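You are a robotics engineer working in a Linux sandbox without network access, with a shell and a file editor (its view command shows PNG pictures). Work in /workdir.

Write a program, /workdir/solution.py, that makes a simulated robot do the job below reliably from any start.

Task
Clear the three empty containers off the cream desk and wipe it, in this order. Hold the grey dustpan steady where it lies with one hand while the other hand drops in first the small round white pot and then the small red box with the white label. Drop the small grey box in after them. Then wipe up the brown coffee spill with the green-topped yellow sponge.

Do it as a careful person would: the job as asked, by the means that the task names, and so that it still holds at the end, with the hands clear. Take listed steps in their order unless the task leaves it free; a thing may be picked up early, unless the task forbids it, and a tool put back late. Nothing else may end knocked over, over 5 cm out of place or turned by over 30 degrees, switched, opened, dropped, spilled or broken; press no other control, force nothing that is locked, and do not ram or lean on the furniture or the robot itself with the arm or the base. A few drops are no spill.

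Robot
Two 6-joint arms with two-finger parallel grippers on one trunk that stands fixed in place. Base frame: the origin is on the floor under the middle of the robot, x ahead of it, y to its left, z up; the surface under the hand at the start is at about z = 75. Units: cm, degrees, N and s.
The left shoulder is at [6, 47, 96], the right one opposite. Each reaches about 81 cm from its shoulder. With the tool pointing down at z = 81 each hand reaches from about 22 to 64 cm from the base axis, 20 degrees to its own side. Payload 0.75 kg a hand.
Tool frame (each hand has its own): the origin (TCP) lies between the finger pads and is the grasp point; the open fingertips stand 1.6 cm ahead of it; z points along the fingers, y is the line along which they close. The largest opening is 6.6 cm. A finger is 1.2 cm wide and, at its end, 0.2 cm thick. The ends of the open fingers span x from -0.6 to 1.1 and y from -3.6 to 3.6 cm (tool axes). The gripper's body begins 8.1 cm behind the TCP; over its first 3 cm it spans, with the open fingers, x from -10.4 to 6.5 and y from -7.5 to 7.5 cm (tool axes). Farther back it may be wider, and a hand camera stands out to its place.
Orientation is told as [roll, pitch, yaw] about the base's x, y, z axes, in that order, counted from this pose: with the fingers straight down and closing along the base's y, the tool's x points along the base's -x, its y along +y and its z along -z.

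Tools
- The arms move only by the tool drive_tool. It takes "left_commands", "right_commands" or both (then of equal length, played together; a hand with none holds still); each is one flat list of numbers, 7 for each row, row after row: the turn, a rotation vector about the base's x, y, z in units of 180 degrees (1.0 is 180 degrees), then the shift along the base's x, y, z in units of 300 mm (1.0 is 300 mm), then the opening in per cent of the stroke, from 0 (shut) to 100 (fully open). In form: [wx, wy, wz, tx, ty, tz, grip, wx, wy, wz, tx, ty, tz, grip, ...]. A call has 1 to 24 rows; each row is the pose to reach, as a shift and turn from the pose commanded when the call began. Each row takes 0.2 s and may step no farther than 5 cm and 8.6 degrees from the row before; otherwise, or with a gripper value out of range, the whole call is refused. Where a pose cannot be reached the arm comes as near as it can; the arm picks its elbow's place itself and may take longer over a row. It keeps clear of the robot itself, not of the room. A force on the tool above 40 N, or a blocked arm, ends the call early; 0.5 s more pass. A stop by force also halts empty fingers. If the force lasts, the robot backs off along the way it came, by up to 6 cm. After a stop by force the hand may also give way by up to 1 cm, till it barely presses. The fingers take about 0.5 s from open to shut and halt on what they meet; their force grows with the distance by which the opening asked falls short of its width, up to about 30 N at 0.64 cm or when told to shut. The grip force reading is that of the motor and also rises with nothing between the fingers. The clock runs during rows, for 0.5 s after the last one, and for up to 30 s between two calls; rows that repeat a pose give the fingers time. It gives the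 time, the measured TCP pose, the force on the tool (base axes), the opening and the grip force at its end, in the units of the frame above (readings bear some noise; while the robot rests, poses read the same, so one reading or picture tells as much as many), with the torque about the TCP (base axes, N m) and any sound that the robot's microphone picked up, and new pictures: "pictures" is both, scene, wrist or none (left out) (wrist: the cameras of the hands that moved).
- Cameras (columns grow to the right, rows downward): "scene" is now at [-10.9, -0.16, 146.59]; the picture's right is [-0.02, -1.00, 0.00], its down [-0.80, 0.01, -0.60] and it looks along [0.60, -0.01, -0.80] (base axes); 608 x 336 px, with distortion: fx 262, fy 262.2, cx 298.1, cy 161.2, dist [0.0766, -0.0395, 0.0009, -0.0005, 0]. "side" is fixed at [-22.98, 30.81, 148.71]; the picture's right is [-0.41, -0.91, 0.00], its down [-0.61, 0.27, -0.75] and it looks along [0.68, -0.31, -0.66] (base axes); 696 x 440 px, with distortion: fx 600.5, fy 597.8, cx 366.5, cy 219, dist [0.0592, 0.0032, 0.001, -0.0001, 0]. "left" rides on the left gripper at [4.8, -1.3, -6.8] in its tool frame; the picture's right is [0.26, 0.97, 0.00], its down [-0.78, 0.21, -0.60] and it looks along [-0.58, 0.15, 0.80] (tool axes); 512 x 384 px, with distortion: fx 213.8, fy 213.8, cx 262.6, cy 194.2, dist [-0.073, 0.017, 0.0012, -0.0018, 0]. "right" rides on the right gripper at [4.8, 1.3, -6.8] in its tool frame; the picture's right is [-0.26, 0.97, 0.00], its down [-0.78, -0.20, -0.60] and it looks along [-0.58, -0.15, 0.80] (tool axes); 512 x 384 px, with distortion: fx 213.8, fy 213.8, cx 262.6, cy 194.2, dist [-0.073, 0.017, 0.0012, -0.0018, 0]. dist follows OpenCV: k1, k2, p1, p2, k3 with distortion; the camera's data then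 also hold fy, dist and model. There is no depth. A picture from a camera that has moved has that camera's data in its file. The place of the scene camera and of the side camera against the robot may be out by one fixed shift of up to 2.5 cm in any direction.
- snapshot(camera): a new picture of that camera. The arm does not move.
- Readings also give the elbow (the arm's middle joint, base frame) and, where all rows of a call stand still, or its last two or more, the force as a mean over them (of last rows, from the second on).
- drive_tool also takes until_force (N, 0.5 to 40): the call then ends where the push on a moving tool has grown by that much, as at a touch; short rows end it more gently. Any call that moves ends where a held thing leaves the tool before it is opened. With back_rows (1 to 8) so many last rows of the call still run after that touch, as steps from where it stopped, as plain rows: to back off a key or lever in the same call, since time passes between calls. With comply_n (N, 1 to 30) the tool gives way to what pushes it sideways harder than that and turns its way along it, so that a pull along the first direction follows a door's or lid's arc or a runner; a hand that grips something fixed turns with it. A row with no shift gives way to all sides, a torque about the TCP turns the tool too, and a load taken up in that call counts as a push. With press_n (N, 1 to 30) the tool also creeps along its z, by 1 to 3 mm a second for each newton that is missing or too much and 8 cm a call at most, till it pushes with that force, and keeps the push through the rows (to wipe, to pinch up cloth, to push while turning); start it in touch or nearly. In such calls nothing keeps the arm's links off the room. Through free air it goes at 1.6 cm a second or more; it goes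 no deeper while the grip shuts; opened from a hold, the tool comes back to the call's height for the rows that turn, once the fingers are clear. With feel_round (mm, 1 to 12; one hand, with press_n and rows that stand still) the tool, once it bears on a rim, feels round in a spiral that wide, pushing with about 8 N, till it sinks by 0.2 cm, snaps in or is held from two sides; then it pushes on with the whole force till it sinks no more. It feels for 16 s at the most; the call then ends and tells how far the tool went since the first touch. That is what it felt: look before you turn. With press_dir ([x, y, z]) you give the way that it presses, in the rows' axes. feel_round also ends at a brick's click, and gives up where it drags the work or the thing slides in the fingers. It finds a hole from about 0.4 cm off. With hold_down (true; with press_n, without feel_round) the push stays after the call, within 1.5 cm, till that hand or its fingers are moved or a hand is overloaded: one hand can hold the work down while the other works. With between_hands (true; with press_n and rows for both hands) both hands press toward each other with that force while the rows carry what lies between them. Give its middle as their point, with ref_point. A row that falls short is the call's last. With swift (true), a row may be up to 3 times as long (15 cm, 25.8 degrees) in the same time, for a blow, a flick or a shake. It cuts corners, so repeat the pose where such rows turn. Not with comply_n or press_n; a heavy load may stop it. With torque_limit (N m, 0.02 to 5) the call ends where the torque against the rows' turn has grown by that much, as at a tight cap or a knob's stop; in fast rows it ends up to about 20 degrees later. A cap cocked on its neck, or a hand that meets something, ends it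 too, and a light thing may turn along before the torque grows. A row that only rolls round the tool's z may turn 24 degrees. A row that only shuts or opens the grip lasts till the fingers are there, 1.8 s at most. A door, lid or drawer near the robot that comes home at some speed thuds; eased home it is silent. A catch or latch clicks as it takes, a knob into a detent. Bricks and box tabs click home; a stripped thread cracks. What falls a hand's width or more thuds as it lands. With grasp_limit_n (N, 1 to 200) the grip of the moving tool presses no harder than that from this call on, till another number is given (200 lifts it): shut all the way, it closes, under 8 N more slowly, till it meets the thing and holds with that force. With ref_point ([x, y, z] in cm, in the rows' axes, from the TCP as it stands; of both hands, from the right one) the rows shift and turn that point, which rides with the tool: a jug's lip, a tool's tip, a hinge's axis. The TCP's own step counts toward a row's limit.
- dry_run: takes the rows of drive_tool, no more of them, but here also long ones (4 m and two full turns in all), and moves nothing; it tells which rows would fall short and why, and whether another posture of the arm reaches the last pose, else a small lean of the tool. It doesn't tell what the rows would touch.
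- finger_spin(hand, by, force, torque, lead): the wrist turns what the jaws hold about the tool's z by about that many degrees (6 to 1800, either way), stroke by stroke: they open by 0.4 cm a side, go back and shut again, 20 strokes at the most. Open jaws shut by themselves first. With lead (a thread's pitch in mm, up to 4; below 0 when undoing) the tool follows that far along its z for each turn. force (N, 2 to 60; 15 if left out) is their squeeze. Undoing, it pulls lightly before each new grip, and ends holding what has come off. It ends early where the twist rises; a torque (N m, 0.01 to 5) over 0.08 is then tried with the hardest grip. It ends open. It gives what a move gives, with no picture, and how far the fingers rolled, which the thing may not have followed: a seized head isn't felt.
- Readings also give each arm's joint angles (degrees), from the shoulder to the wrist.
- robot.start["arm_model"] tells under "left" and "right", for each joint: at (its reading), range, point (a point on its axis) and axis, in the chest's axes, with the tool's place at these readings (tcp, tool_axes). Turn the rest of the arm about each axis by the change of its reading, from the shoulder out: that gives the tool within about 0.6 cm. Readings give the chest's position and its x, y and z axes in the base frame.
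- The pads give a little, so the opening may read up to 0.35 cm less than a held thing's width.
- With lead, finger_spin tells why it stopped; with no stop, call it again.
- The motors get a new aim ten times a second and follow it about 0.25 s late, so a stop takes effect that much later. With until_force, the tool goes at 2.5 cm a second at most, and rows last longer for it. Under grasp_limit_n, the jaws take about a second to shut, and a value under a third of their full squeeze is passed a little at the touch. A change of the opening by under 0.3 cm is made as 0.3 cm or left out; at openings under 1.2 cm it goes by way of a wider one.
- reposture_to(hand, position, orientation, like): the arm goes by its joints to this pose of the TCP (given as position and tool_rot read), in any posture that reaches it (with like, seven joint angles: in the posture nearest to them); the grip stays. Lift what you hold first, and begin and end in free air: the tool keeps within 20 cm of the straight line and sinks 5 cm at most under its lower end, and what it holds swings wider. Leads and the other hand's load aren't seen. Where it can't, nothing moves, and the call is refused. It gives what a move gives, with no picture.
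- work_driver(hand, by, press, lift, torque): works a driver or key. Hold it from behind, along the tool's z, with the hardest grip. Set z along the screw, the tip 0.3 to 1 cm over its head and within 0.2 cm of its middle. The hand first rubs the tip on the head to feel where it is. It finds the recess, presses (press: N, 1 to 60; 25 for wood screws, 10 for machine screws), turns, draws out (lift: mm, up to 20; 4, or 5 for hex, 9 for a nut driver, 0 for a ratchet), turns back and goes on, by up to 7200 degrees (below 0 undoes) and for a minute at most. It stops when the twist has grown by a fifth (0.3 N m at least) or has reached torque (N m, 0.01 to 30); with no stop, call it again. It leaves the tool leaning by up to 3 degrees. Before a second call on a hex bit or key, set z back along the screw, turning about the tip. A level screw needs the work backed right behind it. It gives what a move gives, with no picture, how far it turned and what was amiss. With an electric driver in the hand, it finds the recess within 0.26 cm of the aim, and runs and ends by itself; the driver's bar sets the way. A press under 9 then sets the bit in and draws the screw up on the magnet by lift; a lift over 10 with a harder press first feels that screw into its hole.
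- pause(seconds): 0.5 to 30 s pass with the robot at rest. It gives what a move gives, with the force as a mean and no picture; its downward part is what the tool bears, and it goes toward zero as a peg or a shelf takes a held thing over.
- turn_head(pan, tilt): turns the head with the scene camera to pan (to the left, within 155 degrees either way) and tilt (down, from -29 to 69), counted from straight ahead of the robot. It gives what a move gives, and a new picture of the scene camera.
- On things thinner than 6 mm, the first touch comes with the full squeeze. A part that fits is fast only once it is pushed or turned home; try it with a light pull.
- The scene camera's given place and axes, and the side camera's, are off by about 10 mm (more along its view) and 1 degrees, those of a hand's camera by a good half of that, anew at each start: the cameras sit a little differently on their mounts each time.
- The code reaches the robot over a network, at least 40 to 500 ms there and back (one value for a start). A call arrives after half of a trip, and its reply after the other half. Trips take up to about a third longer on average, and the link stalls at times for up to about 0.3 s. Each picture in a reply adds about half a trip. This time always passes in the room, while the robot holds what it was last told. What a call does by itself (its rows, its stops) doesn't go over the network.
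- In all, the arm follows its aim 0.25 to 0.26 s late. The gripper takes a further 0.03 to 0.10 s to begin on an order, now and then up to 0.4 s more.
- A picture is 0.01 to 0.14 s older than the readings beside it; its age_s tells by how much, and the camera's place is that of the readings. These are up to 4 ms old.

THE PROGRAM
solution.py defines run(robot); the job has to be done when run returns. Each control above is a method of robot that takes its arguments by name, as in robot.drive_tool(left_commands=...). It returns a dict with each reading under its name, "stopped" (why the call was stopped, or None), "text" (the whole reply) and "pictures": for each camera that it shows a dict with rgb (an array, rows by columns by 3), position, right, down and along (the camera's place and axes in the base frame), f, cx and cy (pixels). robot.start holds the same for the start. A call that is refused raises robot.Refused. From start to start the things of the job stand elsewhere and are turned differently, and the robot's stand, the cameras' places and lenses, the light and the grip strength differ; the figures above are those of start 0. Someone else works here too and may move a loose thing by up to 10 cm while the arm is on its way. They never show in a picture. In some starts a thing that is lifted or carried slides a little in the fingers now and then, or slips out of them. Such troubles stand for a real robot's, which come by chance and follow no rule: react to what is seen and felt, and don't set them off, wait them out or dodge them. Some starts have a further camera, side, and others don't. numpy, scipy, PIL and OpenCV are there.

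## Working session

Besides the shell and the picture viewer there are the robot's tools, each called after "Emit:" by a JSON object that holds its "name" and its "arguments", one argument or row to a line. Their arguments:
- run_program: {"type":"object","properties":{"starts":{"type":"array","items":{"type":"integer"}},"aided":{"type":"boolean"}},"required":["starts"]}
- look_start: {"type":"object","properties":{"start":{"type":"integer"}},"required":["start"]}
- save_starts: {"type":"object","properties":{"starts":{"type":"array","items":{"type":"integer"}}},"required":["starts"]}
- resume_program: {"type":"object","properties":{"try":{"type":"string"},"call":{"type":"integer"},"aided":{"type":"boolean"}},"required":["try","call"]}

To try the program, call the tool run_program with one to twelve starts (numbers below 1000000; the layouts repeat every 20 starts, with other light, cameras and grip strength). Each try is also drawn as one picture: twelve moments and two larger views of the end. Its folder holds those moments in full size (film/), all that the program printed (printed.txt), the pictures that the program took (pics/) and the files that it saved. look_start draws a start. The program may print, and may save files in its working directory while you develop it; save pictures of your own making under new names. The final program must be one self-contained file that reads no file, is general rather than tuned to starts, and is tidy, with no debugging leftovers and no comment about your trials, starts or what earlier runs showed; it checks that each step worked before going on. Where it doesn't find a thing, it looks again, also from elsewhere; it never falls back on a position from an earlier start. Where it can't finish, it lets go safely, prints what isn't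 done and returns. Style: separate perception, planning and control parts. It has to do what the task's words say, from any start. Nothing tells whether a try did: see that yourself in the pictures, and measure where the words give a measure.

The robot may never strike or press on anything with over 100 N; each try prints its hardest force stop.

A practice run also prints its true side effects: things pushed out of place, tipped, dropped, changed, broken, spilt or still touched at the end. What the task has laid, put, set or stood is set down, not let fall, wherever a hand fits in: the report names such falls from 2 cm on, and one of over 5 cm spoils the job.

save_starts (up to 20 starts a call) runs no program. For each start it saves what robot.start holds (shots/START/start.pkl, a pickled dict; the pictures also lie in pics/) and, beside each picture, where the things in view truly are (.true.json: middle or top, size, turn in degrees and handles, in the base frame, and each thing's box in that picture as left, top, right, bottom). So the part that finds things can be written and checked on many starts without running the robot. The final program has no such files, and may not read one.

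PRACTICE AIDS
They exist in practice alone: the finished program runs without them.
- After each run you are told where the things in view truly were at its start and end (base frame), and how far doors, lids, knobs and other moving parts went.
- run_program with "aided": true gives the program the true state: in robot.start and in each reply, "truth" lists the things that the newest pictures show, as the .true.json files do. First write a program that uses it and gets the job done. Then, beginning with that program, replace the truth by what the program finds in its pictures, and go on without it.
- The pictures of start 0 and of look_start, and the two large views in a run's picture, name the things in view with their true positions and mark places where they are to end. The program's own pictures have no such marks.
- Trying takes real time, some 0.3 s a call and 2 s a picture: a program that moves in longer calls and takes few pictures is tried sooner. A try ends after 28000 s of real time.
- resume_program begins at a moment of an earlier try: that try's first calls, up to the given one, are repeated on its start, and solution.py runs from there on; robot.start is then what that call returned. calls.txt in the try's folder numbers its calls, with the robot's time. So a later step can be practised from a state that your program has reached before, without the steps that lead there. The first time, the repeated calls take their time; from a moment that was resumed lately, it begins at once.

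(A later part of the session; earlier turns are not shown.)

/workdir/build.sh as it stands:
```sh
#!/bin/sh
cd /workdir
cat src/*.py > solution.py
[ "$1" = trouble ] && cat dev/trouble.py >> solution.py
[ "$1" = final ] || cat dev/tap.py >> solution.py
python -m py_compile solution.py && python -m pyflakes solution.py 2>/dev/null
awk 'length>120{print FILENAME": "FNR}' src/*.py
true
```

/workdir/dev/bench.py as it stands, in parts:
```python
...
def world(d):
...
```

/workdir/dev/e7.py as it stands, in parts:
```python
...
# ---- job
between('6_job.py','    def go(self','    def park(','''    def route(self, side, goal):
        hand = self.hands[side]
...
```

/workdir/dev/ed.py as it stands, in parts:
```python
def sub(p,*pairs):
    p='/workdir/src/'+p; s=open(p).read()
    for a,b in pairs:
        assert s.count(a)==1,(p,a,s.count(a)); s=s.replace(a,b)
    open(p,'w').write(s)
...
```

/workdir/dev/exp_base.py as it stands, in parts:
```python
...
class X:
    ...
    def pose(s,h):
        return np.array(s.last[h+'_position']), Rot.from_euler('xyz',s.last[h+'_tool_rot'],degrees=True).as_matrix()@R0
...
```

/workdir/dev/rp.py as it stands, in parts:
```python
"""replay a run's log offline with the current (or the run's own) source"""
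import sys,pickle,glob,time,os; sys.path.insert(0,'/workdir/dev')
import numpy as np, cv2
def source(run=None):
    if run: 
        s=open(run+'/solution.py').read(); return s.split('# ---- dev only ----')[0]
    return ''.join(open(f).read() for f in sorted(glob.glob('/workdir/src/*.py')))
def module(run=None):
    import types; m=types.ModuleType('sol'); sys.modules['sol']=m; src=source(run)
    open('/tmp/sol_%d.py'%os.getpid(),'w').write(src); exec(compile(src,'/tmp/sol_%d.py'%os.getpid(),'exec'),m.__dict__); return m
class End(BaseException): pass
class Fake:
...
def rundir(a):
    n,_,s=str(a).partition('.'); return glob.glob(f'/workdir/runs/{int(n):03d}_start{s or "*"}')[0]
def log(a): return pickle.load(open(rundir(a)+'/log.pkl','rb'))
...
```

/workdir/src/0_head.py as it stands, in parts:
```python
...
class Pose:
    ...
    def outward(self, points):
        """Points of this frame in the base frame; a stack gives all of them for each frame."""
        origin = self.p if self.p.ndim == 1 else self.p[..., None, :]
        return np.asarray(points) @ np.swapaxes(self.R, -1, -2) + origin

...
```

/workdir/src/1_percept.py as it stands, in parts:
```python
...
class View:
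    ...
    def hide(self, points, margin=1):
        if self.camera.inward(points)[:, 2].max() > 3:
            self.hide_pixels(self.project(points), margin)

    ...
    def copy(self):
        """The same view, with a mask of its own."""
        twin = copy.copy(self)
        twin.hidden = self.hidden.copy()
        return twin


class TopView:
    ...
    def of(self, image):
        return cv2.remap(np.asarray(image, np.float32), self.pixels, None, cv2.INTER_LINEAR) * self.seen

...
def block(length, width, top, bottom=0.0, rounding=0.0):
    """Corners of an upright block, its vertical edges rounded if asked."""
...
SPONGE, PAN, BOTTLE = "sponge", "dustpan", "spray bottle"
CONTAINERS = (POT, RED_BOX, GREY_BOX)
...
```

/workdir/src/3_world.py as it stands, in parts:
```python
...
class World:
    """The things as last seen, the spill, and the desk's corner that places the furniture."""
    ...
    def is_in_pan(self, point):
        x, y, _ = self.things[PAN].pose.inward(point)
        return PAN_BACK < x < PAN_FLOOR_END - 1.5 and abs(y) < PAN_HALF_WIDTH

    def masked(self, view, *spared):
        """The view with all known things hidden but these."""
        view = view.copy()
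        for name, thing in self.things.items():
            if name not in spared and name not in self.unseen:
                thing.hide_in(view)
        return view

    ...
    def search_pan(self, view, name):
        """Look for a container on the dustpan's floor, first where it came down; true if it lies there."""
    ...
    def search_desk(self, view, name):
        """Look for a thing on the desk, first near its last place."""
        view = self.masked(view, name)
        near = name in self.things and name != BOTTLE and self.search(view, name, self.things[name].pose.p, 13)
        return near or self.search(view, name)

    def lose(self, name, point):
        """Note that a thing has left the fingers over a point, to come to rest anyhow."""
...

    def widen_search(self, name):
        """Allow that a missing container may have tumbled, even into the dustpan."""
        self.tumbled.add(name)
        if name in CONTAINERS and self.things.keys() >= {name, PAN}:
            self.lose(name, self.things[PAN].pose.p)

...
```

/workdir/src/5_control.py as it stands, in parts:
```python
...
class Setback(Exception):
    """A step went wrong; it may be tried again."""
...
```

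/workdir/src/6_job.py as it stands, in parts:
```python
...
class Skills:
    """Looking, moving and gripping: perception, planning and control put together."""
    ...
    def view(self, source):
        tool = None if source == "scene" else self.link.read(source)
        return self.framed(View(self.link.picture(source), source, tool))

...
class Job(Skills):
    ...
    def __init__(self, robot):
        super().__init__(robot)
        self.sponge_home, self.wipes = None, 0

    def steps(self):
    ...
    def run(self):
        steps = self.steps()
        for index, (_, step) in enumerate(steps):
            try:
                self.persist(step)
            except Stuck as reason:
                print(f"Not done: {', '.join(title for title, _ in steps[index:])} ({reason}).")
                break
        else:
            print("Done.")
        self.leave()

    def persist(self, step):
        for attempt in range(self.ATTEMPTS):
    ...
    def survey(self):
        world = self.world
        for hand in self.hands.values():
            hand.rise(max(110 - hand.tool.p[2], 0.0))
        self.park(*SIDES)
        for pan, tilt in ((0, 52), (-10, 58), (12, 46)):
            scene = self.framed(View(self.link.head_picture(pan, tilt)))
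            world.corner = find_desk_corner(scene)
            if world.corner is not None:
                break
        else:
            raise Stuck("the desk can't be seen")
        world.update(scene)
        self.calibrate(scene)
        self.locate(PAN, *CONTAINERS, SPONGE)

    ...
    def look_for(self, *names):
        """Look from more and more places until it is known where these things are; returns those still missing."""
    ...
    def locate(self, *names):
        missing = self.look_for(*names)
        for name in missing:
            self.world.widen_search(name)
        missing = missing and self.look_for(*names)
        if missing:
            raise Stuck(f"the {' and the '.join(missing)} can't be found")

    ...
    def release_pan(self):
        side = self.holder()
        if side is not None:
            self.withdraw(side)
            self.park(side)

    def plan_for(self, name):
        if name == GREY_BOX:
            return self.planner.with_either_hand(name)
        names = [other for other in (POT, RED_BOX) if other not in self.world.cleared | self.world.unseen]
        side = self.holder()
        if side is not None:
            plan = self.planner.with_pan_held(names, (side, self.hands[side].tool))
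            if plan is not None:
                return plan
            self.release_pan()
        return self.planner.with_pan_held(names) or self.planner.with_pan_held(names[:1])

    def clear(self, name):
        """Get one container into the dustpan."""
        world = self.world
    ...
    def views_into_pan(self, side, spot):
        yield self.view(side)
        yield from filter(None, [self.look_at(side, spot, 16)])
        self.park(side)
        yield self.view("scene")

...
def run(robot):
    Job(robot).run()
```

View /workdir/runs/028_start207/film.png

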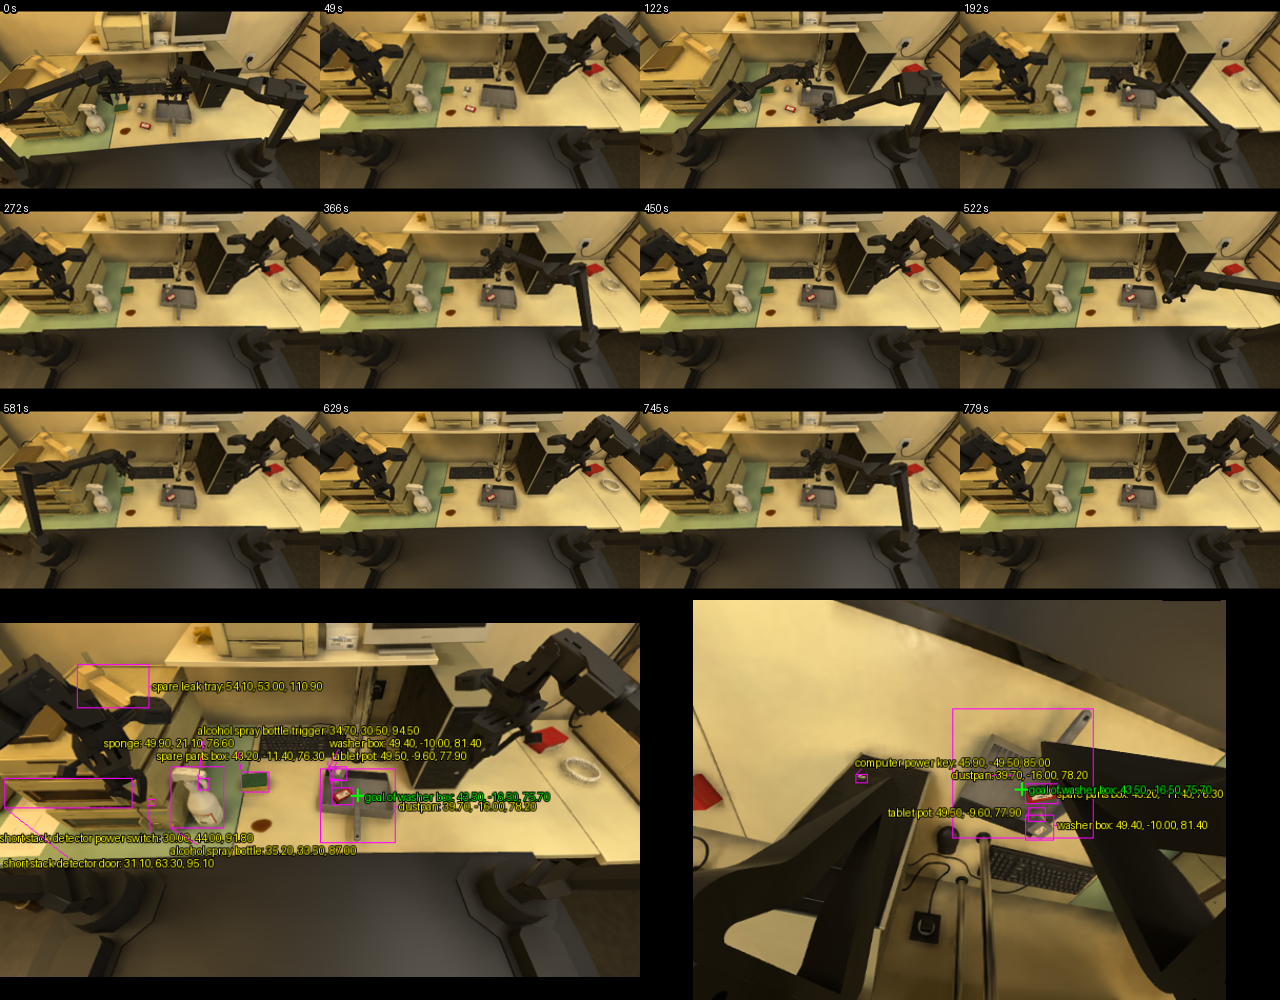

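```bash
cd /workdir; export OMP_NUM_THREADS=1 OPENBLAS_NUM_THREADS=1; python dev/trace.py 28.207; awk '/^ *(9[0-9]|1[0-5][0-9]) |^\[(9[0-9]|1[0-5][0-9])\]|Setback/' runs/028_start207/trace.txt | cut -c1-150 | head -90
```

```text
diverged: []
 90 r n 3 t 159  28.5 -14.8  79.8 lag -0.2 -0.5  0.0 F 2 1 -1 op 3.68 g0 set_opening<let_go  
 91 r n 6 t 161  28.2 -15.0  90.3 lag -0.4 -0.6 -0.8 F -0 -0 -9 op 3.68 g0 rise<withdraw  
 92 r n 3 t 164  28.2 -15.0  90.4 lag -0.4 -0.6 -0.8 F 1 2 2 op 6.58 g0 set_opening<withdraw  
 93 r n15 t 167  24.7 -35.0 113.0 lag  0.4  0.2 -0.1 F 1 0 -9 op 6.58 g0 go<park  
 95 l n21 t 175  18.0  32.2 111.9 lag -0.2  0.0 -2.0 F 2 -5 -6 op 6.59 g0 go<park  
 96 r n19 t 180  50.8   1.9  86.4 lag -0.3 -0.8 -0.6 F -19 -17 1 op 6.58 g0 go<take  
[97] close right grey box ('grey  e+0.3,+0.1,+0.0,+1', 'vs exp', array([-0.06, -0.15,  0.02]), 0.5)
 98 r n 1 t 181  51.0   3.1  84.2 lag -0.4 -0.8 -0.5 F -18 -17 2 op 6.58 g0 descend<take  
 99 r n 1 t 182  51.3   3.6  82.9 lag -0.4 -0.8 -0.6 F -20 -18 3 op 6.58 g0 descend<take  
100 r n 1 t 183  51.2   3.9  81.8 lag -0.5 -0.9 -0.6 F -18 -18 5 op 6.58 g0 descend<take  
101 r n 1 t 184  51.5   4.3  81.7 lag -0.4 -0.7 -0.5 F -21 -20 3 op 6.58 g0 descend<take  
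[102] close right grey box ('grey  e+0.3,+0.0,+0.0,+1', 'vs exp', array([ 0.04, -0.03, -0.02]), -0.3)
103 r n 1 t 186  51.5   4.5  79.7 lag -0.4 -0.7 -0.6 F -20 -20 5 op 6.58 g0 descend<take  
104 r n 1 t 187  51.7   5.0  78.8 lag -0.4 -0.7 -0.6 F -20 -19 5 op 6.58 g0 descend<take  
105 r n 1 t 188  51.7   5.4  77.7 lag -0.4 -0.7 -0.5 F -21 -20 6 op 6.58 g0 descend<take  
106 r n 1 t 188  51.8   5.6  77.3 lag -0.5 -0.7 -0.6 F -22 -22 6 op 6.58 g0 descend<take  
107 r n 3 t 192  51.9   5.7  77.2 lag -0.4 -0.5 -0.6 F -5 -6 4 op 3.98 g9 set_opening<grip  
108 r n 6 t 194  51.8   5.7  84.6 lag -0.5 -0.6 -3.9 F -2 -1 -9 op 3.98 g10 rise<clear  
109 r n10 t 198  47.8 -16.6  86.6 lag  0.4  2.1 -1.7 F -4 -2 -2 op 1.12 g0 go<clear  row 9 (right hand): the held thing left the tool; the 
Setback: the grey box is not held.
110 r n 3 t 199  47.9 -16.5  86.7 lag  0.0  0.0 -0.3 F -4 -1 1 op 6.58 g0 set_opening<recover  
112 r n13 t 204  24.8 -34.9 113.1 lag  0.4  0.3 -0.1 F 1 0 -8 op 6.58 g0 go<park  
114 r n11 t 208  44.7 -20.7  92.8 lag -0.2 -0.6  0.1 F -13 -9 -0 op 6.58 g0 go<look_at  
116 r n11 t 213  47.4 -17.3  93.4 lag  0.0  0.1 -0.0 F -19 -13 -4 op 6.58 g0 go<look_at  
118 r n19 t 219  49.3 -16.6  93.4 lag  0.1  0.1 -0.0 F -21 -14 -5 op 6.58 g0 go<look_at  
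120 r n14 t 224  25.1 -34.9 113.5 lag  0.7  0.4  0.3 F 9 6 7 op 6.58 g0 go<park  
121 l n11 t 227  33.2  15.1  92.8 lag -0.7  0.4 -0.4 F -10 12 -1 op 6.59 g0 go<look_at  
123 l n 8 t 231  49.4  17.4  91.8 lag -0.7  0.1 -0.8 F -15 10 0 op 6.59 g0 go<look_at  
125 l n15 t 236  18.3  31.8 113.1 lag  0.1 -0.4 -0.9 F 3 -2 -9 op 6.59 g0 go<park  
126 r n11 t 238  31.2 -11.1  92.8 lag -0.0 -0.3 -0.0 F -7 -12 -0 op 6.58 g0 go<look_at  
128 r n 7 t 242  50.2  -9.9  92.7 lag  0.1  0.2 -0.1 F -19 -15 -3 op 6.58 g0 go<look_at  
130 r n13 t 246  30.1 -29.7  92.9 lag  0.3  0.2  0.1 F 10 8 1 op 6.58 g0 go<look_at  
132 r n 6 t 249  42.3 -28.9  93.4 lag  0.0  0.1  0.2 F -12 -6 -1 op 6.58 g0 go<look_at  
135 r n10 t 254  24.9 -34.5 112.9 lag  0.5  0.7 -0.3 F 1 0 -9 op 6.58 g0 go<park  
137 r n10 t 258  37.2 -20.2  93.1 lag  0.1 -0.1  0.3 F -6 -6 2 op 6.58 g0 go<look_at  
139 r n11 t 262  39.4 -17.2  93.6 lag  0.0 -0.0  0.1 F -13 -10 -4 op 6.58 g0 go<look_at  
141 r n19 t 267  41.1 -16.3  93.5 lag  0.0 -0.0  0.1 F -14 -11 -3 op 6.58 g0 go<look_at  
143 r n12 t 272  25.2 -34.7 113.2 lag  0.9  0.6 -0.0 F 8 6 7 op 6.58 g0 go<park  
144 l n11 t 275  33.7  15.0  92.4 lag -0.2  0.3 -0.8 F -12 11 0 op 6.59 g0 go<look_at  
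146 l n 8 t 279  49.6  17.4  91.8 lag -0.5  0.1 -0.7 F -16 9 0 op 6.59 g0 go<look_at  
148 l n15 t 284  18.2  32.0 112.8 lag  0.1 -0.1 -1.1 F 3 0 -8 op 6.59 g0 go<park  
149 r n11 t 287  31.5 -11.1  92.9 lag  0.2 -0.3  0.2 F -7 -10 -0 op 6.58 g0 go<look_at  
151 r n 7 t 290  50.0 -10.0  92.9 lag -0.0  0.2  0.1 F -19 -15 -4 op 6.58 g0 go<look_at  
153 r n13 t 294  30.1 -29.8  92.8 lag  0.3  0.2  0.1 F 11 8 1 op 6.58 g0 go<look_at  
[154] place right grey  e+8.3,+9.4,-0.0,-8 s0.74 c0.69  
156 r n 9 t 299  24.7 -34.7 113.5 lag  0.3  0.5  0.3 F -3 -1 -9 op 6.58 g0 go<park  
158 r n17 t 304  52.5  -6.9  91.0 lag -0.0 -0.3  0.0 F -22 -19 -3 op 6.58 g0 go<look_at  
Setback: the grey box is not where it was.
Setback: the grey box is not where it was.
Setback: the grey box is not where it was.
Setback: the grey box is not where it was.
Setback: the grey box is not where it was.
Setback: the grey box is not where it was.
Setback: the grey box is not where it was.
```

```bash
cd /workdir; sed -n '/^class Sighting/,/^def find_desk_corner/p' src/1_percept.py | head -330
```

```text
class Sighting:
    """A thing found in one view, with the edge points that place it."""
    name: str
    shape: Shape
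    pose: Pose
    view: View
    score: float = 0.0
    coverage: float = 0.0
    edges: tuple = field(default=(), repr=False)    # model points, normals, pixels, weights

    @property
    def middle(self):
        return self.pose.p + UP * self.shape.size[2] / 2

    def turned_like(self, other):
        """Of the poses that take up the same room, the one whose turn is nearest to another's."""
        period = self.shape.period if self.name == PAN else min(self.shape.period, 180.0)
        twist = wrap(self.pose.yaw - other.yaw, period) if period else 0.0
        return Pose.flat(*self.pose.p[:2], other.yaw + twist, self.pose.p[2])

    def hide_in(self, view, margin=1):
        for part in self.shape.body:
            view.hide(self.pose.outward(part), margin)


# ---- Fitting outlines ------------------------------------------------------------------

@dataclass
class Outline:
    """Points along the part of an outline that lies within a picture."""
    points: np.ndarray                  # in the shape's frame
    pixels: np.ndarray
    normals: np.ndarray                 # in the picture, pointing outward
    middles: np.ndarray                 # of the part that each point belongs to
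    share: float                        # of the whole outline


def rims(parts, eye, count):
    """Evenly spaced points round convex parts as seen from a point above: rows of point, direction, middle."""
    def flat(points):
        rays = points - eye
        return (rays[:, 1::-1] / np.minimum(rays[:, 2:], -0.5)).astype(np.float32)

    hulls = [part[cv2.convexHull(flat(part), returnPoints=False)[:, 0]] for part in parts]
    sides = [np.roll(hull, -1, axis=0) - hull for hull in hulls]
    step, rows = np.linalg.norm(np.vstack(sides), axis=1).sum() / count, []
    for hull, side in zip(hulls, sides):
        ends = np.cumsum(np.linalg.norm(side, axis=1))
        along = np.arange(step / 2, ends[-1], step)
        index = np.searchsorted(ends, along)
        points = (hull + side)[index] - (ends[index] - along)[:, None] * unit(side[index])
        keep = np.ones(len(points), bool)
        for border in (flat(other) for other in hulls if other is not hull):
            outward = (np.roll(border, -1, axis=0) - border)[:, ::-1] * [1, -1]
            keep &= ((flat(points)[:, None] - border) * unit(outward)).sum(axis=2).max(axis=1) > 0.004
        rows.append(np.stack([points, unit(side[index]), 0 * points + hull.mean(axis=0)], axis=1)[keep])
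    return np.vstack(rows)


def outline(view, parts, pose, count=90):
    """The outline of convex parts in a view, its points spread evenly over the picture."""
    points, directions, middles = np.moveaxis(rims(parts, pose.inward(view.camera.p), 4 * count), 1, 0)
    pixels = view.project(pose.outward(points))
    steps = view.project(pose.outward(points + 0.01 * directions)) - pixels
    framed = view.frames(pixels) & (view.camera.inward(pose.outward(points))[:, 2] > 2)
    run = np.cumsum(np.linalg.norm(steps, axis=1) * framed)
    chosen = np.unique(np.searchsorted(run, (np.arange(count) + 0.5) / count * run[-1]))
    return Outline(points[chosen], pixels[chosen], unit(steps[chosen, ::-1] * [1, -1]), middles[chosen], framed.mean())


def mark_outline(view, shape, pose):
    """The outline of a shape's mark, its normals pointing to where the colour fades; None if it can't be made out."""
    if shape.mark is None or view.scale_at(pose.p) < 6:
        return None
    mark = outline(view, (shape.mark,), pose, 36 if shape.period else 72)
    return replace(mark, normals=shape.mark_colour * mark.normals)


def edge_offsets(image, pixels, normals, reach):
    """For each pixel: how far along its normal the image falls most steeply, and how steeply."""
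    offsets = np.linspace(-reach - 1, reach + 1, int(4 * reach) + 5)
    profile = sample(image, pixels[:, None] + offsets[:, None] * normals[:, None])
    fall = -np.gradient(profile, offsets, axis=1)
    best = (fall * np.exp(-0.5 * (offsets / reach) ** 2))[:, 1:-1].argmax(axis=1) + 1
    rows = np.arange(len(pixels))
    before, peak, after = (fall[rows, best + k] for k in (-1, 0, 1))
    nudge = np.clip(0.5 * (before - after) / np.minimum(before - 2 * peak + after, -1e-6), -1, 1)
    return offsets[best] + nudge * (offsets[1] - offsets[0]), np.maximum(peak, 0.0)


def moved(pose, change):
    """A resting pose after a shift (3 numbers) and a turn about the vertical (radians)."""
    return Pose(pose.p + change[:3], turn_by([0.0, 0.0, change[3]]) @ pose.R)


def find_edges(view, image, line, reach):
    """Offsets and steepness of the edges along an outline. Against a dark background it is brightness that falls."""
    behind = sample(view.light, line.pixels + (reach + 1) * line.normals)
    dark = behind < np.minimum(-1.1, sample(view.light, line.pixels - reach * line.normals) - 0.2)
    return np.where(dark, *(edge_offsets(i, line.pixels, line.normals, reach) for i in (view.brightness, image)))


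def fit_outline(view, shape, pose, reaches, height_doubt=0.01):
    """Pull a shape's outline onto the picture's edges, searching less far (cm) in each round."""
    image = view.relative @ np.array(shape.contrast, np.float32)
    level, edges = pose.p[2], ()
    for reach_cm in reaches:
        reach = max(reach_cm * view.scale_at(pose.p), 1.5)
        lines = list(filter(None, [outline(view, shape.parts, pose), mark_outline(view, shape, pose)]))
        points, pixels, normals = (np.vstack(rows) for rows in zip(*((k.points, k.pixels, k.normals) for k in lines)))
        offsets, steepness = np.hstack([find_edges(view, image, line, reach) for line in lines])
        found = pixels + offsets[:, None] * normals
        usable = view.shows(pixels) & view.shows(found + 2 * normals) & view.shows(found - 2 * normals)
        if usable.sum() < 12:
            return pose, ()
        weights = usable * ramp(steepness / (np.percentile(steepness[usable], 70) + 1e-6), 0.1, 0.6)
        slopes = np.stack([((view.project(moved(pose, 0.01 * e).outward(points)) - pixels) * normals).sum(1)
                           for e in np.eye(4)], axis=1) / 0.01
        prior = np.diag([0.1, 0.1, (4 / height_doubt) ** 2, 1.0 if shape.period else 1e9])
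        change = np.zeros(4)
        for _ in range(4):
            trust = weights / (1 + ((offsets - slopes @ change) / max(0.4 * reach, 0.8)) ** 2)
            normal = slopes.T @ (slopes * trust[:, None]) + prior
            change = np.linalg.solve(normal, slopes.T @ (trust * offsets) + prior[2] * (level - pose.p[2]))
        pose = moved(pose, np.clip(change, [-2, -2, -1, -0.3], [2, 2, 1, 0.3]))
        edges = (points, normals, found, trust)
    return pose, edges


def judge(view, shape, pose):
    """How well the colours bear a pose out (0..1), and the share of its outline that is in view."""
    line, mark = outline(view, shape.parts, pose), mark_outline(view, shape, pose)
    gap = max(0.25 * view.scale_at(pose.p), 2.0)
    visible = view.shows(line.pixels + gap * line.normals) & view.shows(line.pixels - gap * line.normals)
    if visible.sum() < 12:
        return 0.0, 0.0
    pixels, normals = line.pixels[visible], line.normals[visible]

    def measures(spots):
        return [sample(image, spots) for image in (view.light, view.redness, view.blueness)]

    around = measures(pixels + (gap + 2) * 1.5 * normals)
    desk = like_desk(*around) > 0.5
    tint = np.median(around[2][desk]) if desk.sum() > 8 else 0.0

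    def likeness(spots):
        light, red, blue = measures(spots)
        return shape.likeness(light, red, blue - tint)

    def contrast(spots, steps):
        return np.clip(likeness(spots - steps) - likeness(spots + steps), 0, 1).mean()

    inner = view.project(pose.outward(np.vstack([(line.middles + share * (line.points - line.middles))[visible]
                                                 for share in (0.3, 0.55, 0.8)])))
    shown = view.shows(inner)
    fill = min(1.0, likeness(inner)[shown].sum() / max(shown.sum(), 10) / shape.colour_fill)
    marked = 1.0 if mark is None else 0.75 + 0.35 * contrast(mark.pixels, 0.7 * gap * mark.normals)
    return float(np.sqrt(fill * contrast(pixels, gap * normals)) * marked), float(visible.mean() * line.share)


def sight(view, name, shape, pose, reaches, height_doubt=0.01):
    pose, edges = fit_outline(view, shape, pose, reaches, height_doubt)
    score, coverage = judge(view, shape, pose) if edges else (0.0, 0.0)
    return Sighting(name, shape, pose, view, score, coverage, edges)


def likeness_from_above(view, top, likeness):
    """A colour's map from above, with the desk's own slow change of tint taken out."""
    light, red, blue = (top.of(image) for image in (view.light, view.redness, view.blueness))
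    desk = like_desk(light, red, blue) * top.seen
    tint = top.blur(blue * desk, 4.0) / (top.blur(desk, 4.0) + 0.02)
    return likeness(light, red, blue - tint) * top.seen


def footprint_guesses(view, shape, low, high, level, count=7):
    """Poses where the shape's colour, seen from above with labels filled in, best fills its footprint and no more."""
    length, width, height = shape.size
    top = TopView(view, np.subtract(low, 7), np.add(high, 7), level + 0.75 * height, 0.3)
    colour = likeness_from_above(view, top, shape.likeness).astype(np.float32)
    colour = cv2.morphologyEx(colour, cv2.MORPH_CLOSE, cv2.getStructuringElement(cv2.MORPH_ELLIPSE, (11, 11)))
    grid = np.stack(np.meshgrid(*[np.arange(-22, 23) * top.cell] * 2, indexing="ij"), axis=-1)
    yaws = np.arange(0, 180, 15) if shape.period else np.zeros(1)
    matches = []
    for yaw in yaws:
        x, y = np.moveaxis(grid @ turn("z", yaw)[:2, :2], -1, 0)
        beyond = np.maximum(abs(x) - length / 2, abs(y) - width / 2) if shape.period else np.hypot(x, y) - width / 2
        inside, around = beyond < 0, (beyond > 0.3) & (beyond < 1.5)
        kernel = 1.3 * inside / inside.sum() - 0.9 * around / around.sum()
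        matches.append(cv2.filter2D(colour, -1, kernel.astype(np.float32)))
    spots = top.points[..., :2]
    best = np.max(matches, axis=0) * ((spots > np.subtract(low, 1)) & (spots < np.add(high, 1))).all(axis=-1)
    for row, column in top.peaks(best, count, 0.15):
        yaw = yaws[np.argmax([m[row, column] for m in matches])]
        for extra in (0, 90, 180, 270)[:max(1, int(shape.period) // 90)]:
            yield Pose.flat(*top.points[row, column, :2], yaw + extra, level)


def find_small(view, name, shapes, low, high, level=DESK_Z, height_doubt=0.01, hint=None):
    """The best sighting of a small thing within a rectangle of the desk, or None. A hint is a likely pose."""
    def settle(shape, guess, *rough_reaches):
        guess = fit_outline(view, shape, guess, rough_reaches)[0]
        found = sight(view, name, shape, guess, (0.5, 0.4, 0.25, 0.15), height_doubt)
        inside = (found.pose.p[:2] > low).all() and (found.pose.p[:2] < high).all()
        found.score *= inside * (1.0 if shape is shapes[0] else 0.93) * ramp(found.coverage, 0.2, 0.7)
        return found

    sightings = []
    for shape in shapes:
        own = [settle(shape, guess, 1.0, 0.8, 0.6) for guess in footprint_guesses(view, shape, low, high, level)]
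        if hint is not None:
            own += [settle(shape, hint), settle(shape, hint, 1.0, 0.7)]
        nearly = best_of(own, 0.25)
        if nearly and shape.period:
            own += [settle(shape, Pose.flat(*nearly.pose.outward([x, y, 0])[:2], nearly.pose.yaw + yaw, level), 0.7)
                    for x, y, yaw in itertools.product((-0.6, 0.6), (-0.6, 0.6), (0, 90))]
        sightings += own
    return best_of(sightings)


def best_of(sightings, least=0.45):
    return max((found for found in sightings if found.score > least), key=lambda found: found.score, default=None)


def find_in_pan(view, name, pan, low, high):
    """A container on the dustpan's grey floor, or None. The pot shows by its lid, the grey box by its label."""
    view = view.copy()
    view.show_only(pan.outward(PAN_BODY))
    spots = columns(*np.meshgrid(np.arange(0, PAN_FLOOR_END), np.arange(-10, 11)), PAN_FLOOR).reshape(-1, 3)
    pixels = view.project(pan.outward(spots))
    if view.shows(pixels).sum() < 30:
        return None
    floor = np.median(sample(view.light, pixels[view.shows(pixels)]))

    def like_bright(light, red, blue):
        return ramp(light - floor, 0.25, 0.55) * ramp(abs(red), 0.3, 0.2)

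    def bright(shape, **changes):
        return replace(shape, likeness=like_bright, contrast=(1.0, 1.0, 1.0), colour_fill=0.6, mark=None, **changes)

    shapes = SHAPES[name]
    if name == POT:
        marks = (bright(shapes[0], parts=(POT_LID,)), bright(shapes[1]))
    elif name == GREY_BOX:
        marks = (bright(shapes[0], parts=(GREY_LABEL,), size=np.ptp(GREY_LABEL, axis=0) + [0, 0, 2.4]),)
    else:
        marks = shapes
    found = find_small(view, name, marks, low, high, pan.p[2] + PAN_FLOOR)
    return found and replace(found, shape=shapes[marks.index(found.shape)])


def lip_contrast(view, pan):
    """How much darker the dustpan's lip is than the floor behind it; infinite where that can't be seen."""
    lip, floor = (view.project(pan.outward(columns(PAN_FLOOR_END + x, np.arange(-10, 11), PAN_FLOOR))) for x in (2, -2))
    shown = view.shows(lip) & view.shows(floor)
    return np.median((sample(view.light, floor) - sample(view.light, lip))[shown]) if shown.sum() > 5 else np.inf


def find_pan(view, low, high, height_doubt=0.01, hint=None):
    """The dustpan: a grey floor with a dark lip on one side and a handle on the other.

    Part of it looks much the same turned round, so without a hint most of it has to be in view.
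    """
    cell, half = 0.6, 40
    top = TopView(view, np.subtract(low, half * cell), np.add(high, half * cell), DESK_Z + 2, cell)
    light, red, blue = (top.of(image) for image in (view.light, view.redness, view.blueness))
    maps = [m * top.seen for m in (like_grey(light, red, blue) * ramp(light, -1.35, -1.1),
                                   ramp(light, -1.0, -1.3), like_desk(light, red, blue))]
    grid = np.stack(np.meshgrid(*[np.arange(-half, half + 1) * cell] * 2, indexing="ij"), axis=-1)
    guesses = []
    for yaw in range(0, 360, 8) if hint is None else hint.yaw + np.arange(-64, 65, 8):
        x, y = np.moveaxis(grid @ turn("z", yaw)[:2, :2], -1, 0)
        wide = abs(y) < PAN_HALF_WIDTH
        floor = wide & (x > PAN_BACK) & (x < PAN_FLOOR_END)
        lip = wide & (x > PAN_FLOOR_END) & (x < PAN_LIP)
        handle = (abs(y) < 1.5) & (x < PAN_BACK) & (x > -PAN_LIP)
        rim = (abs(y) < PAN_HALF_WIDTH + 4) & (x > PAN_BACK - 4) & (x < PAN_LIP + 4) & ~(floor | lip | handle)
        kernels = (floor / floor.sum() + 0.2 * handle / handle.sum() - 0.5 * rim / rim.sum(),
                   0.5 * lip / lip.sum(), 0.5 * rim / rim.sum() - floor / floor.sum())
        match = sum(cv2.matchTemplate(m.astype(np.float32), k.astype(np.float32), cv2.TM_CCORR)
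                    for m, k in zip(maps, kernels))
        row, column = np.unravel_index(match.argmax(), match.shape)
        guesses.append((match.max(), *top.points[row + half, column + half, :2], yaw))
    peaks = [guess for before, guess, after in zip(np.roll(guesses, 1, 0), guesses, np.roll(guesses, -1, 0))
             if guess[0] >= max(before[0], after[0])]
    poses = [Pose.flat(*peak[1:]) for peak in sorted(peaks)[-4:]] + ([] if hint is None else [hint])
    sightings = [sight(view, PAN, SHAPES[PAN][0], pose, (2.5, 2.0, 1.2, 0.8, 0.5, 0.3), height_doubt) for pose in poses]
    least_score, least_coverage = (0.55, 0.7) if hint is None else (0.45, 0.4)
    return best_of((found for found in sightings
                    if found.coverage > least_coverage and lip_contrast(view, found.pose) > 0.35
                    and (found.pose.p[:2] > low).all() and (found.pose.p[:2] < high).all()), least_score)


def handle_offset(view, pan):
    """How far the dustpan's handle lies to the left of its expected place; 0 if it can't be made out."""
    handle, offsets = replace(SHAPES[PAN][0], parts=(PAN_HANDLE,)), np.arange(-2.0, 2.01, 0.1)
    scores = np.array([judge(view, handle, pan.shifted(offset * pan.R[:, 1]))[0] for offset in offsets])
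    if scores.max() < 0.35:
        return 0.0
    return np.average(offsets, weights=ramp(scores / scores.max(), 0.9, 1.0))


def find_bottle(view, low, high):
    """The tall white bottle: where its upright silhouette holds the most white and has least round it."""
    spots = TopView(view, low, high, DESK_Z, 0.5).points.reshape(-1, 1, 3)
    across = unit(np.cross(UP, spots.mean(axis=(0, 1)) - view.camera.p))
    profile = ((3.75, 1.0), (3.75, 4.0), (3.75, 7.0), (3.75, 10.0), (2.8, 13.5), (1.7, 17.0))
    inside = [share * r * across + z * UP for r, z in profile for share in (-0.75, -0.25, 0.25, 0.75)]
    around = [sign * (r + 1.3) * across + z * UP for r, z in profile for sign in (-1, 1)]
    front = turn("z", np.arange(35, 146, 10)) @ across
    inside += list(3.75 * front + 1.2 * UP)
    around += list(4.7 * front)
    white = ramp(view.blueness, 0.05, 0.15) * ramp(view.light, -1.1, -0.8) * (1 - view.hidden)
    match = (sample(white, view.project(spots + inside)).mean(axis=1)
             - sample(white, view.project(spots + around)).mean(axis=1))
    if match.max() < 0.25:
        return None
    return sight(view, BOTTLE, SHAPES[BOTTLE][0], Pose.flat(*spots[match.argmax(), 0, :2], 0), (0.8, 0.5, 0.3))


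def find_desk_corner(view):
```

```bash
cd /workdir; sed -n '/    def search(self/,/def search_pan/p;/    def find_unseen/,/    def update(/p;/    def close_up/,/def sightings_near/p' src/3_world.py; sed -n '/^SHAPES/,/^}/p' src/1_percept.py;  sed -n '/^class Shape/,/^PAN_BACK/p' src/1_percept.py
```

```text
    def search(self, view, name, around=None, reach=0.0):
        """Look for a thing all over the desk, or within `reach` of a point."""
        if around is not None:
            limits = self.area((-5 if name == PAN else -1, -75), (45, 12))
            low, high = np.clip([around[:2] - reach, around[:2] + reach], *limits)
        elif name == PAN:
            low, high = self.area((-5, -70), (40, -15))
        else:
            low, high = self.area(*BOTTLE_AREA) if name == BOTTLE else self.area()
        hint = self.things[name].pose if around is not None else None
        if name == PAN:
            return find_pan(view, low, high, view.height_doubt, hint)
        if name == BOTTLE:
            return find_bottle(view, low, high)
        view = view.copy()
        for clutter in ("keyboard", "mouse"):
            view.hide(np.array(list(itertools.product(*FURNITURE[clutter]))) + np.r_[self.corner, DESK_Z])
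        shapes = SHAPES[name] if name in self.tumbled else SHAPES[name][:1]
        return find_small(view, name, shapes, low, high, DESK_Z, view.height_doubt, hint)

    def search_pan(self, view, name):
    def find_unseen(self, *views):
        """Search these views for whatever is missing."""
        for name in sorted(self.unseen, key=self.SEARCH_ORDER.index):
            dropped = name in CONTAINERS and name in self.tumbled
            over_pan = dropped and self.things.keys() >= {name, PAN} and self.is_in_pan(self.things[name].pose.p)
            if over_pan and any(self.search_pan(view, name) for view in views):
                continue
            found = best_of(filter(None, (self.search_desk(view, name) for view in views)), 0.6 if dropped else -1)
            if found:
                self.place(found)
        for view in views:
            if self.spill is None:
                self.spill = self.stain = find_spill(self.masked(view), *self.area((1, -45), (43, -1)))

    def settle(self, name, views):
        """Decide on which side a tumbled thing rests; one view alone often leaves that open."""
        place, views = self.things[name].pose.p[:2], [self.masked(view, name) for view in views]
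        candidates = [find_small(view, name, (shape,), place - 5, place + 5)
                      for view, shape in itertools.product(views, SHAPES[name])]

        def support(found):
            return sum(sight(view, name, found.shape, found.pose, (0.5, 0.3, 0.2)).score for view in views)

        self.place(max(filter(None, candidates), key=support, default=self.things[name]))

    def update(self, view):
    def close_up(self, view, name, expected):
        """A thing's pose, free in height, in a view from close by; None if it isn't where it is expected."""
        distances = {other: np.linalg.norm(thing.pose.p - view.camera.p) for other, thing in self.things.items()}
        behind = [other for other in (SPONGE, *CONTAINERS) if distances.get(other, 0.0) > distances[name]]
        thing, view = self.things[name], self.masked(view, name, *behind)
        low, high = expected.p[:2] - 3, expected.p[:2] + 3
        found = find_small(view, name, (thing.shape,), low, high, expected.p[2], 0.5, expected)
        if found is None:                                       # in the hand's shadow a thing shows only faintly
            faint = sight(view, name, thing.shape, expected, (0.5, 0.4, 0.25, 0.15), 0.2)
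            found = faint if faint.score > 0.33 and faint.pose.is_near(expected, 0.6, 5) else None
        if found is None and thing.shape is SHAPES[POT][0]:     # its sides can take on the desk's colour
            top = replace(thing.shape, parts=(POT_TOP,), mark=None)
            found = find_small(view, name, (top,), low, high, expected.p[2], 0.2, expected)
        if found is None:
            return None
        pose = found.turned_like(expected)
        return pose if pose.is_near(thing.pose, 2.5, 12) else None

    def follow_pan(self, view):
        """The dustpan overlaps its old place even after a move, so that place has to compete with those nearby."""
        pan, view = self.things[PAN], self.masked(view, PAN, *self.cleared)
        stayed = sight(view, PAN, pan.shape, pan.pose, (0.6, 0.4, 0.2))
        found = self.search(view, PAN, pan.pose.p, 13)
        best = found if found and found.score > stayed.score + 0.05 else stayed
        if best.score > 0.45 and best.coverage > 0.3 and not best.pose.is_near(pan.pose, 1.3, 5):
            self.place(best)
        elif best.score < 0.45 and best.coverage > 0.3:
            self.unseen.add(PAN)

    def notice_moves(self, view):
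        """Note each small thing whose known place shows empty in a view."""
        for name in sorted({*CONTAINERS, SPONGE} - self.unseen - self.cleared):
            thing = self.things[name]
            if view.camera.inward(thing.middle)[2] > 6:
                again = sight(self.masked(view, name), name, thing.shape, thing.pose, (0.9, 0.6, 0.4, 0.2),
                              view.height_doubt)
                if again.coverage > 0.6 and (again.score < 0.35 or not again.pose.is_near(thing.pose, 1.5, 180)):
                    self.unseen.add(name)

    def sightings_near_known_places(self, view, reach):
SHAPES = {
    POT: (Shape((3.4, 3.4, 5.0), (POT_OUTLINE,), like_white, WHITE_EDGE, 0.0, 0.6, POT_TOP, 1.0),
          Shape((5.0, 3.4, 3.4), (POT_ON_SIDE,), like_white, WHITE_EDGE, 360.0, 0.6)),
    RED_BOX: box_shapes((7.0, 3.5, 1.8), like_red, (1.0, -1.0, -0.2), 0.5),
    GREY_BOX: box_shapes((5.0, 4.0, 2.0), like_grey, GREY_EDGE, 0.7, GREY_LABEL),
    SPONGE: (Shape((9.4, 6.4, 3.2), (block(9.4, 6.4, 3.2, 2.5, 0.8),), like_green, (-1.0, 0.3, 0.0)),),
    BOTTLE: (Shape((7.5, 7.5, 11.0), (BOTTLE_OUTLINE,), like_white, WHITE_EDGE, 0.0, 0.6),),
    PAN: (Shape((34.3, 24.5, 6.4), (PAN_BODY, PAN_HANDLE), like_grey, GREY_EDGE, 360.0),),
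}
class Shape:
    """One way a thing can rest on a level surface, in a frame with its origin on that surface."""
    size: tuple                         # length, width, height
    parts: tuple                        # convex pieces whose outline is fitted
    likeness: object                    # colour measures -> 0..1
    contrast: tuple                     # weights of red, green, blue that fall across the outline
    period: float = 180.0               # turn after which it looks the same; 0 if round
    colour_fill: float = 0.8            # share of the outline's inside that has that colour
    mark: np.ndarray = None             # rim of a label or lid on its top
    mark_colour: float = -1.0           # 1 if the mark has more of the thing's colour than the rest, else -1

    @property
    def body(self):
        """Convex pieces that hold the whole thing."""
        length, width, height = self.size
        if len(self.parts) > 1:
            return self.parts
        return (block(*self.size) if self.period else rings((width / 2, 0), (width / 2, height)),)


def box_shapes(size, likeness, contrast, fill, label=None):
    """A box lying flat, then upside down, then standing on each of its edges."""
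    a, b, c = size
    return tuple(Shape(s, (block(*s),), likeness, contrast, colour_fill=fill, mark=mark)
                 for s, mark in (((a, b, c), label), ((a, b, c), None), ((a, c, b), None), ((b, c, a), None)))


POT_OUTLINE = rings((1.6, 0.1), (1.66, 0.4), (1.66, 3.65), (1.33, 5.0))
POT_LID = rings((1.5, 3.9), (1.33, 5.0))
POT_TOP = rings((1.33, 5.0))
GREY_LABEL = block(1.6, 2.6, 2.0, 2.0)
POT_ON_SIDE = (POT_OUTLINE - [0, 0, 2.5])[:, ::-1] + [0, 0, 1.7]
BOTTLE_OUTLINE = rings((3.75, 0.3), (3.75, 10.5), (1.6, 17.5))
WHITE_EDGE, GREY_EDGE = (-0.4, -0.4, 1.0), (-0.5, -0.5, 0.6)

PAN_BACK, PAN_LIP, PAN_FLOOR_END, PAN_HALF_WIDTH = -4.3, 17.15, 12.9, 12.25
```

```bash
cd /workdir; export OMP_NUM_THREADS=1 OPENBLAS_NUM_THREADS=1; cat dev/trouble.py; cat > /tmp/e.py <<'E'
import sys; sys.path.insert(0,'/workdir/dev')
from ed import *
sub('3_world.py',("""        view = self.masked(view, name)
        near = name in self.things""","""        view = self.masked(view, name)
        if self.lost_over_pan(name):            # resting on another container, it would seem to lie behind the dustpan
            for other in map(self.things.get, self.cleared):
                view.hide(other.pose.outward(block(8, 8, other.shape.size[2] + 2.5)))
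        near = name in self.things"""),
("""    def widen_search(self, name):""","""    def lost_over_pan(self, name):
        return (name in CONTAINERS and name in self.tumbled & self.unseen and self.things.keys() >= {name, PAN}
                and self.is_in_pan(self.things[name].pose.p))

    def widen_search(self, name):"""),
("""            dropped = name in CONTAINERS and name in self.tumbled
            over_pan = dropped and self.things.keys() >= {name, PAN} and self.is_in_pan(self.things[name].pose.p)
            if over_pan and any(self.search_pan(view, name) for view in views):
                continue
""","""            if self.lost_over_pan(name) and any(self.search_pan(view, name) for view in views):
                continue
            dropped = name in CONTAINERS and name in self.tumbled
"""))
sub('6_job.py',("""            self.release_pan()
        self.locate(PAN, name)
""","""            self.release_pan()
        if world.lost_over_pan(name):
            self.account_for(name)
        self.locate(PAN, name)
"""),("""        world = self.world
        if not any(world.search_pan(view, name) for view in self.views_into_pan(side, spot)) and self.look_for(name):
            print(f"The {name} was let go in the dustpan and is nowhere else, but it can't be made out there.")
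            world.unseen.discard(name)
            world.cleared.add(name)
        if name not in world.cleared:
            raise Setback(f"the {name} has missed the dustpan")
""","""        if not any(self.world.search_pan(view, name) for view in self.views_into_pan(side, spot)):
            self.account_for(name)
        if name not in self.world.cleared:
            raise Setback(f"the {name} has missed the dustpan")

    def account_for(self, name):
        \"\"\"Look for a container that came down over the dustpan. If it is nowhere else, the job goes on.\"\"\"
        if self.look_for(name):
            self.world.unseen.discard(name)
            self.world.cleared.add(name)
            self.unconfirmed.append(name)
"""),("""        self.sponge_home, self.wipes = None, 0
""","""        self.sponge_home, self.wipes, self.unconfirmed = None, 0, []
"""),("""            print("Done.")
""","""            print("Done.")
        for name in self.unconfirmed:
            print(f"Not confirmed: the {name} came down over the dustpan and is nowhere else, but doesn't show in it.")
"""))
E
python /tmp/e.py; ./build.sh; cat > /tmp/t.py <<'E'
import sys; sys.path.insert(0,'/workdir/dev')
from rp import *
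import io,contextlib,copy
a='28.207'; O=module(rundir(a)); fake=Fake(log(a)); V=[]; st=[]; of=O.Skills.framed; orc=O.Skills.recover
def fr(j,v):
    v=of(j,v)
    if 110<fake.i<200: v.call=fake.i; V.append(v)
    if fake.i>=200: raise End('x')
    return v
def rc(j):
    orc(j)
    if not st: w=copy.copy(j.world); w.things=dict(w.things); w.unseen=set(w.unseen); w.cleared=set(w.cleared); w.tumbled=set(w.tumbled); st.append(w)
O.Skills.framed=fr; O.Skills.recover=rc
try:
    with contextlib.redirect_stdout(io.StringIO()): O.run(fake)
except End: pass
S=module(); w=st[0]
for v in V:
    old=O.World.search_desk(w,v,O.GREY_BOX); w.__class__=type('W',(O.World,),{'lost_over_pan':S.World.lost_over_pan,'search_desk':S.World.search_desk}); new=w.search_desk(v,O.GREY_BOX)
    print(v.call,v.source[0],old and round(old.score,2),new and round(new.score,2),end='; ')
E
python /tmp/t.py
```

```text
# ---- practice troubles ----
_init, _take, _travel = Job.__init__, Skills.take, Hand.travel
def _i(s, robot):
    _init(s, robot); r = np.random.default_rng(int(abs(sum(robot.start["left_position"]) * 100 + robot.start["pictures"]["scene"]["f"] * 1000)))
    T.update(rng=r, slip=[POT, POT, RED_BOX, GREY_BOX, SPONGE][r.integers(5)], move=[POT, RED_BOX, GREY_BOX, SPONGE, PAN][r.integers(5)])
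    print("trouble", T["slip"], T["move"])
T = {}
_with, _either, _sponge = Planner.with_pan_held, Planner.with_either_hand, Planner.sponge_plan
def _shift(w, names):
    if T["move"] in names:
        n, T["move"], r = T["move"], None, T["rng"]; t = w.things[n]
        for _ in range(200):
            a, d = r.uniform(0, 6.3), r.uniform(3, 10); p = t.pose.p + [d * np.cos(a), d * np.sin(a), 0]; lo, hi = w.area((4, -45), (36, -4))
            if (p[:2] > lo).all() and (p[:2] < hi).all() and all(min(s.distance(np.array([*(Pose(p, t.pose.R).outward(underside(t.shape)) if n == PAN else [p])]) + UP).min() for s in solids_of(m, o.shape, o.pose)) > (2 if n == PAN else 5) for m, o in w.things.items() if m != n) and (n == PAN or not w.is_in_pan(p)):
                w.things[n] = replace(t, pose=Pose(p, t.pose.R)); print("belief shifted", n, np.round(p - t.pose.p, 1)); break
def _w(s, names, holding=None): _shift(s.world, [names[0]] + [PAN] * (holding is None)); return _with(s, names, holding)
def _e(s, name): _shift(s.world, [name]); return _either(s, name)
def _s(s): _shift(s.world, [SPONGE]); return _sponge(s)
def _t(h, route):
    if h.load is not None and h.load.name == T["slip"]:
        T["slip"] = None; k = max(2, int(len(route) * T["rng"].uniform(0, 0.55))); _travel(h, route[:k]); o = h.link.told_opening[h.side]
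        h.set_opening(FULL_OPENING); print("let fall at", np.round(h.tool.p, 1))
        if h.load.name == SPONGE: h.raise_command(5)
        h.set_opening(o); h.check_grip(); route = route[k - 1:]
    _travel(h, route)
Job.__init__, Planner.with_pan_held, Planner.with_either_hand, Planner.sponge_plan, Hand.travel = _i, _w, _e, _s, _t

111 s None None; 113 s None None; 115 r None None; 117 r None None; 119 r None None; 122 l 0.45 None; 124 l None None; 127 r None None; 129 r None None; 131 r 0.46 None; 133 r 0.48 None; 134 s None None; 136 s None None; 138 r 0.72 None; 140 r None None; 142 r None None; 145 l None None; 147 l None None; 150 r None None; 152 r None None; 154 r 0.52 None; 155 s None None; 157 s None None; 159 r None None; 161 r None None; 163 r None None; 165 r None None; 166 s None None; 168 s None None; 170 r None None; 172 r None None; 174 r None None; 177 l None None; 179 l None None; 182 r None None; 184 r None None; 186 r 0.45 None; 187 s None None; 189 s None None; 191 r None None; 193 r None None; 195 r None None; 197 r None None; 198 s None None; 
```

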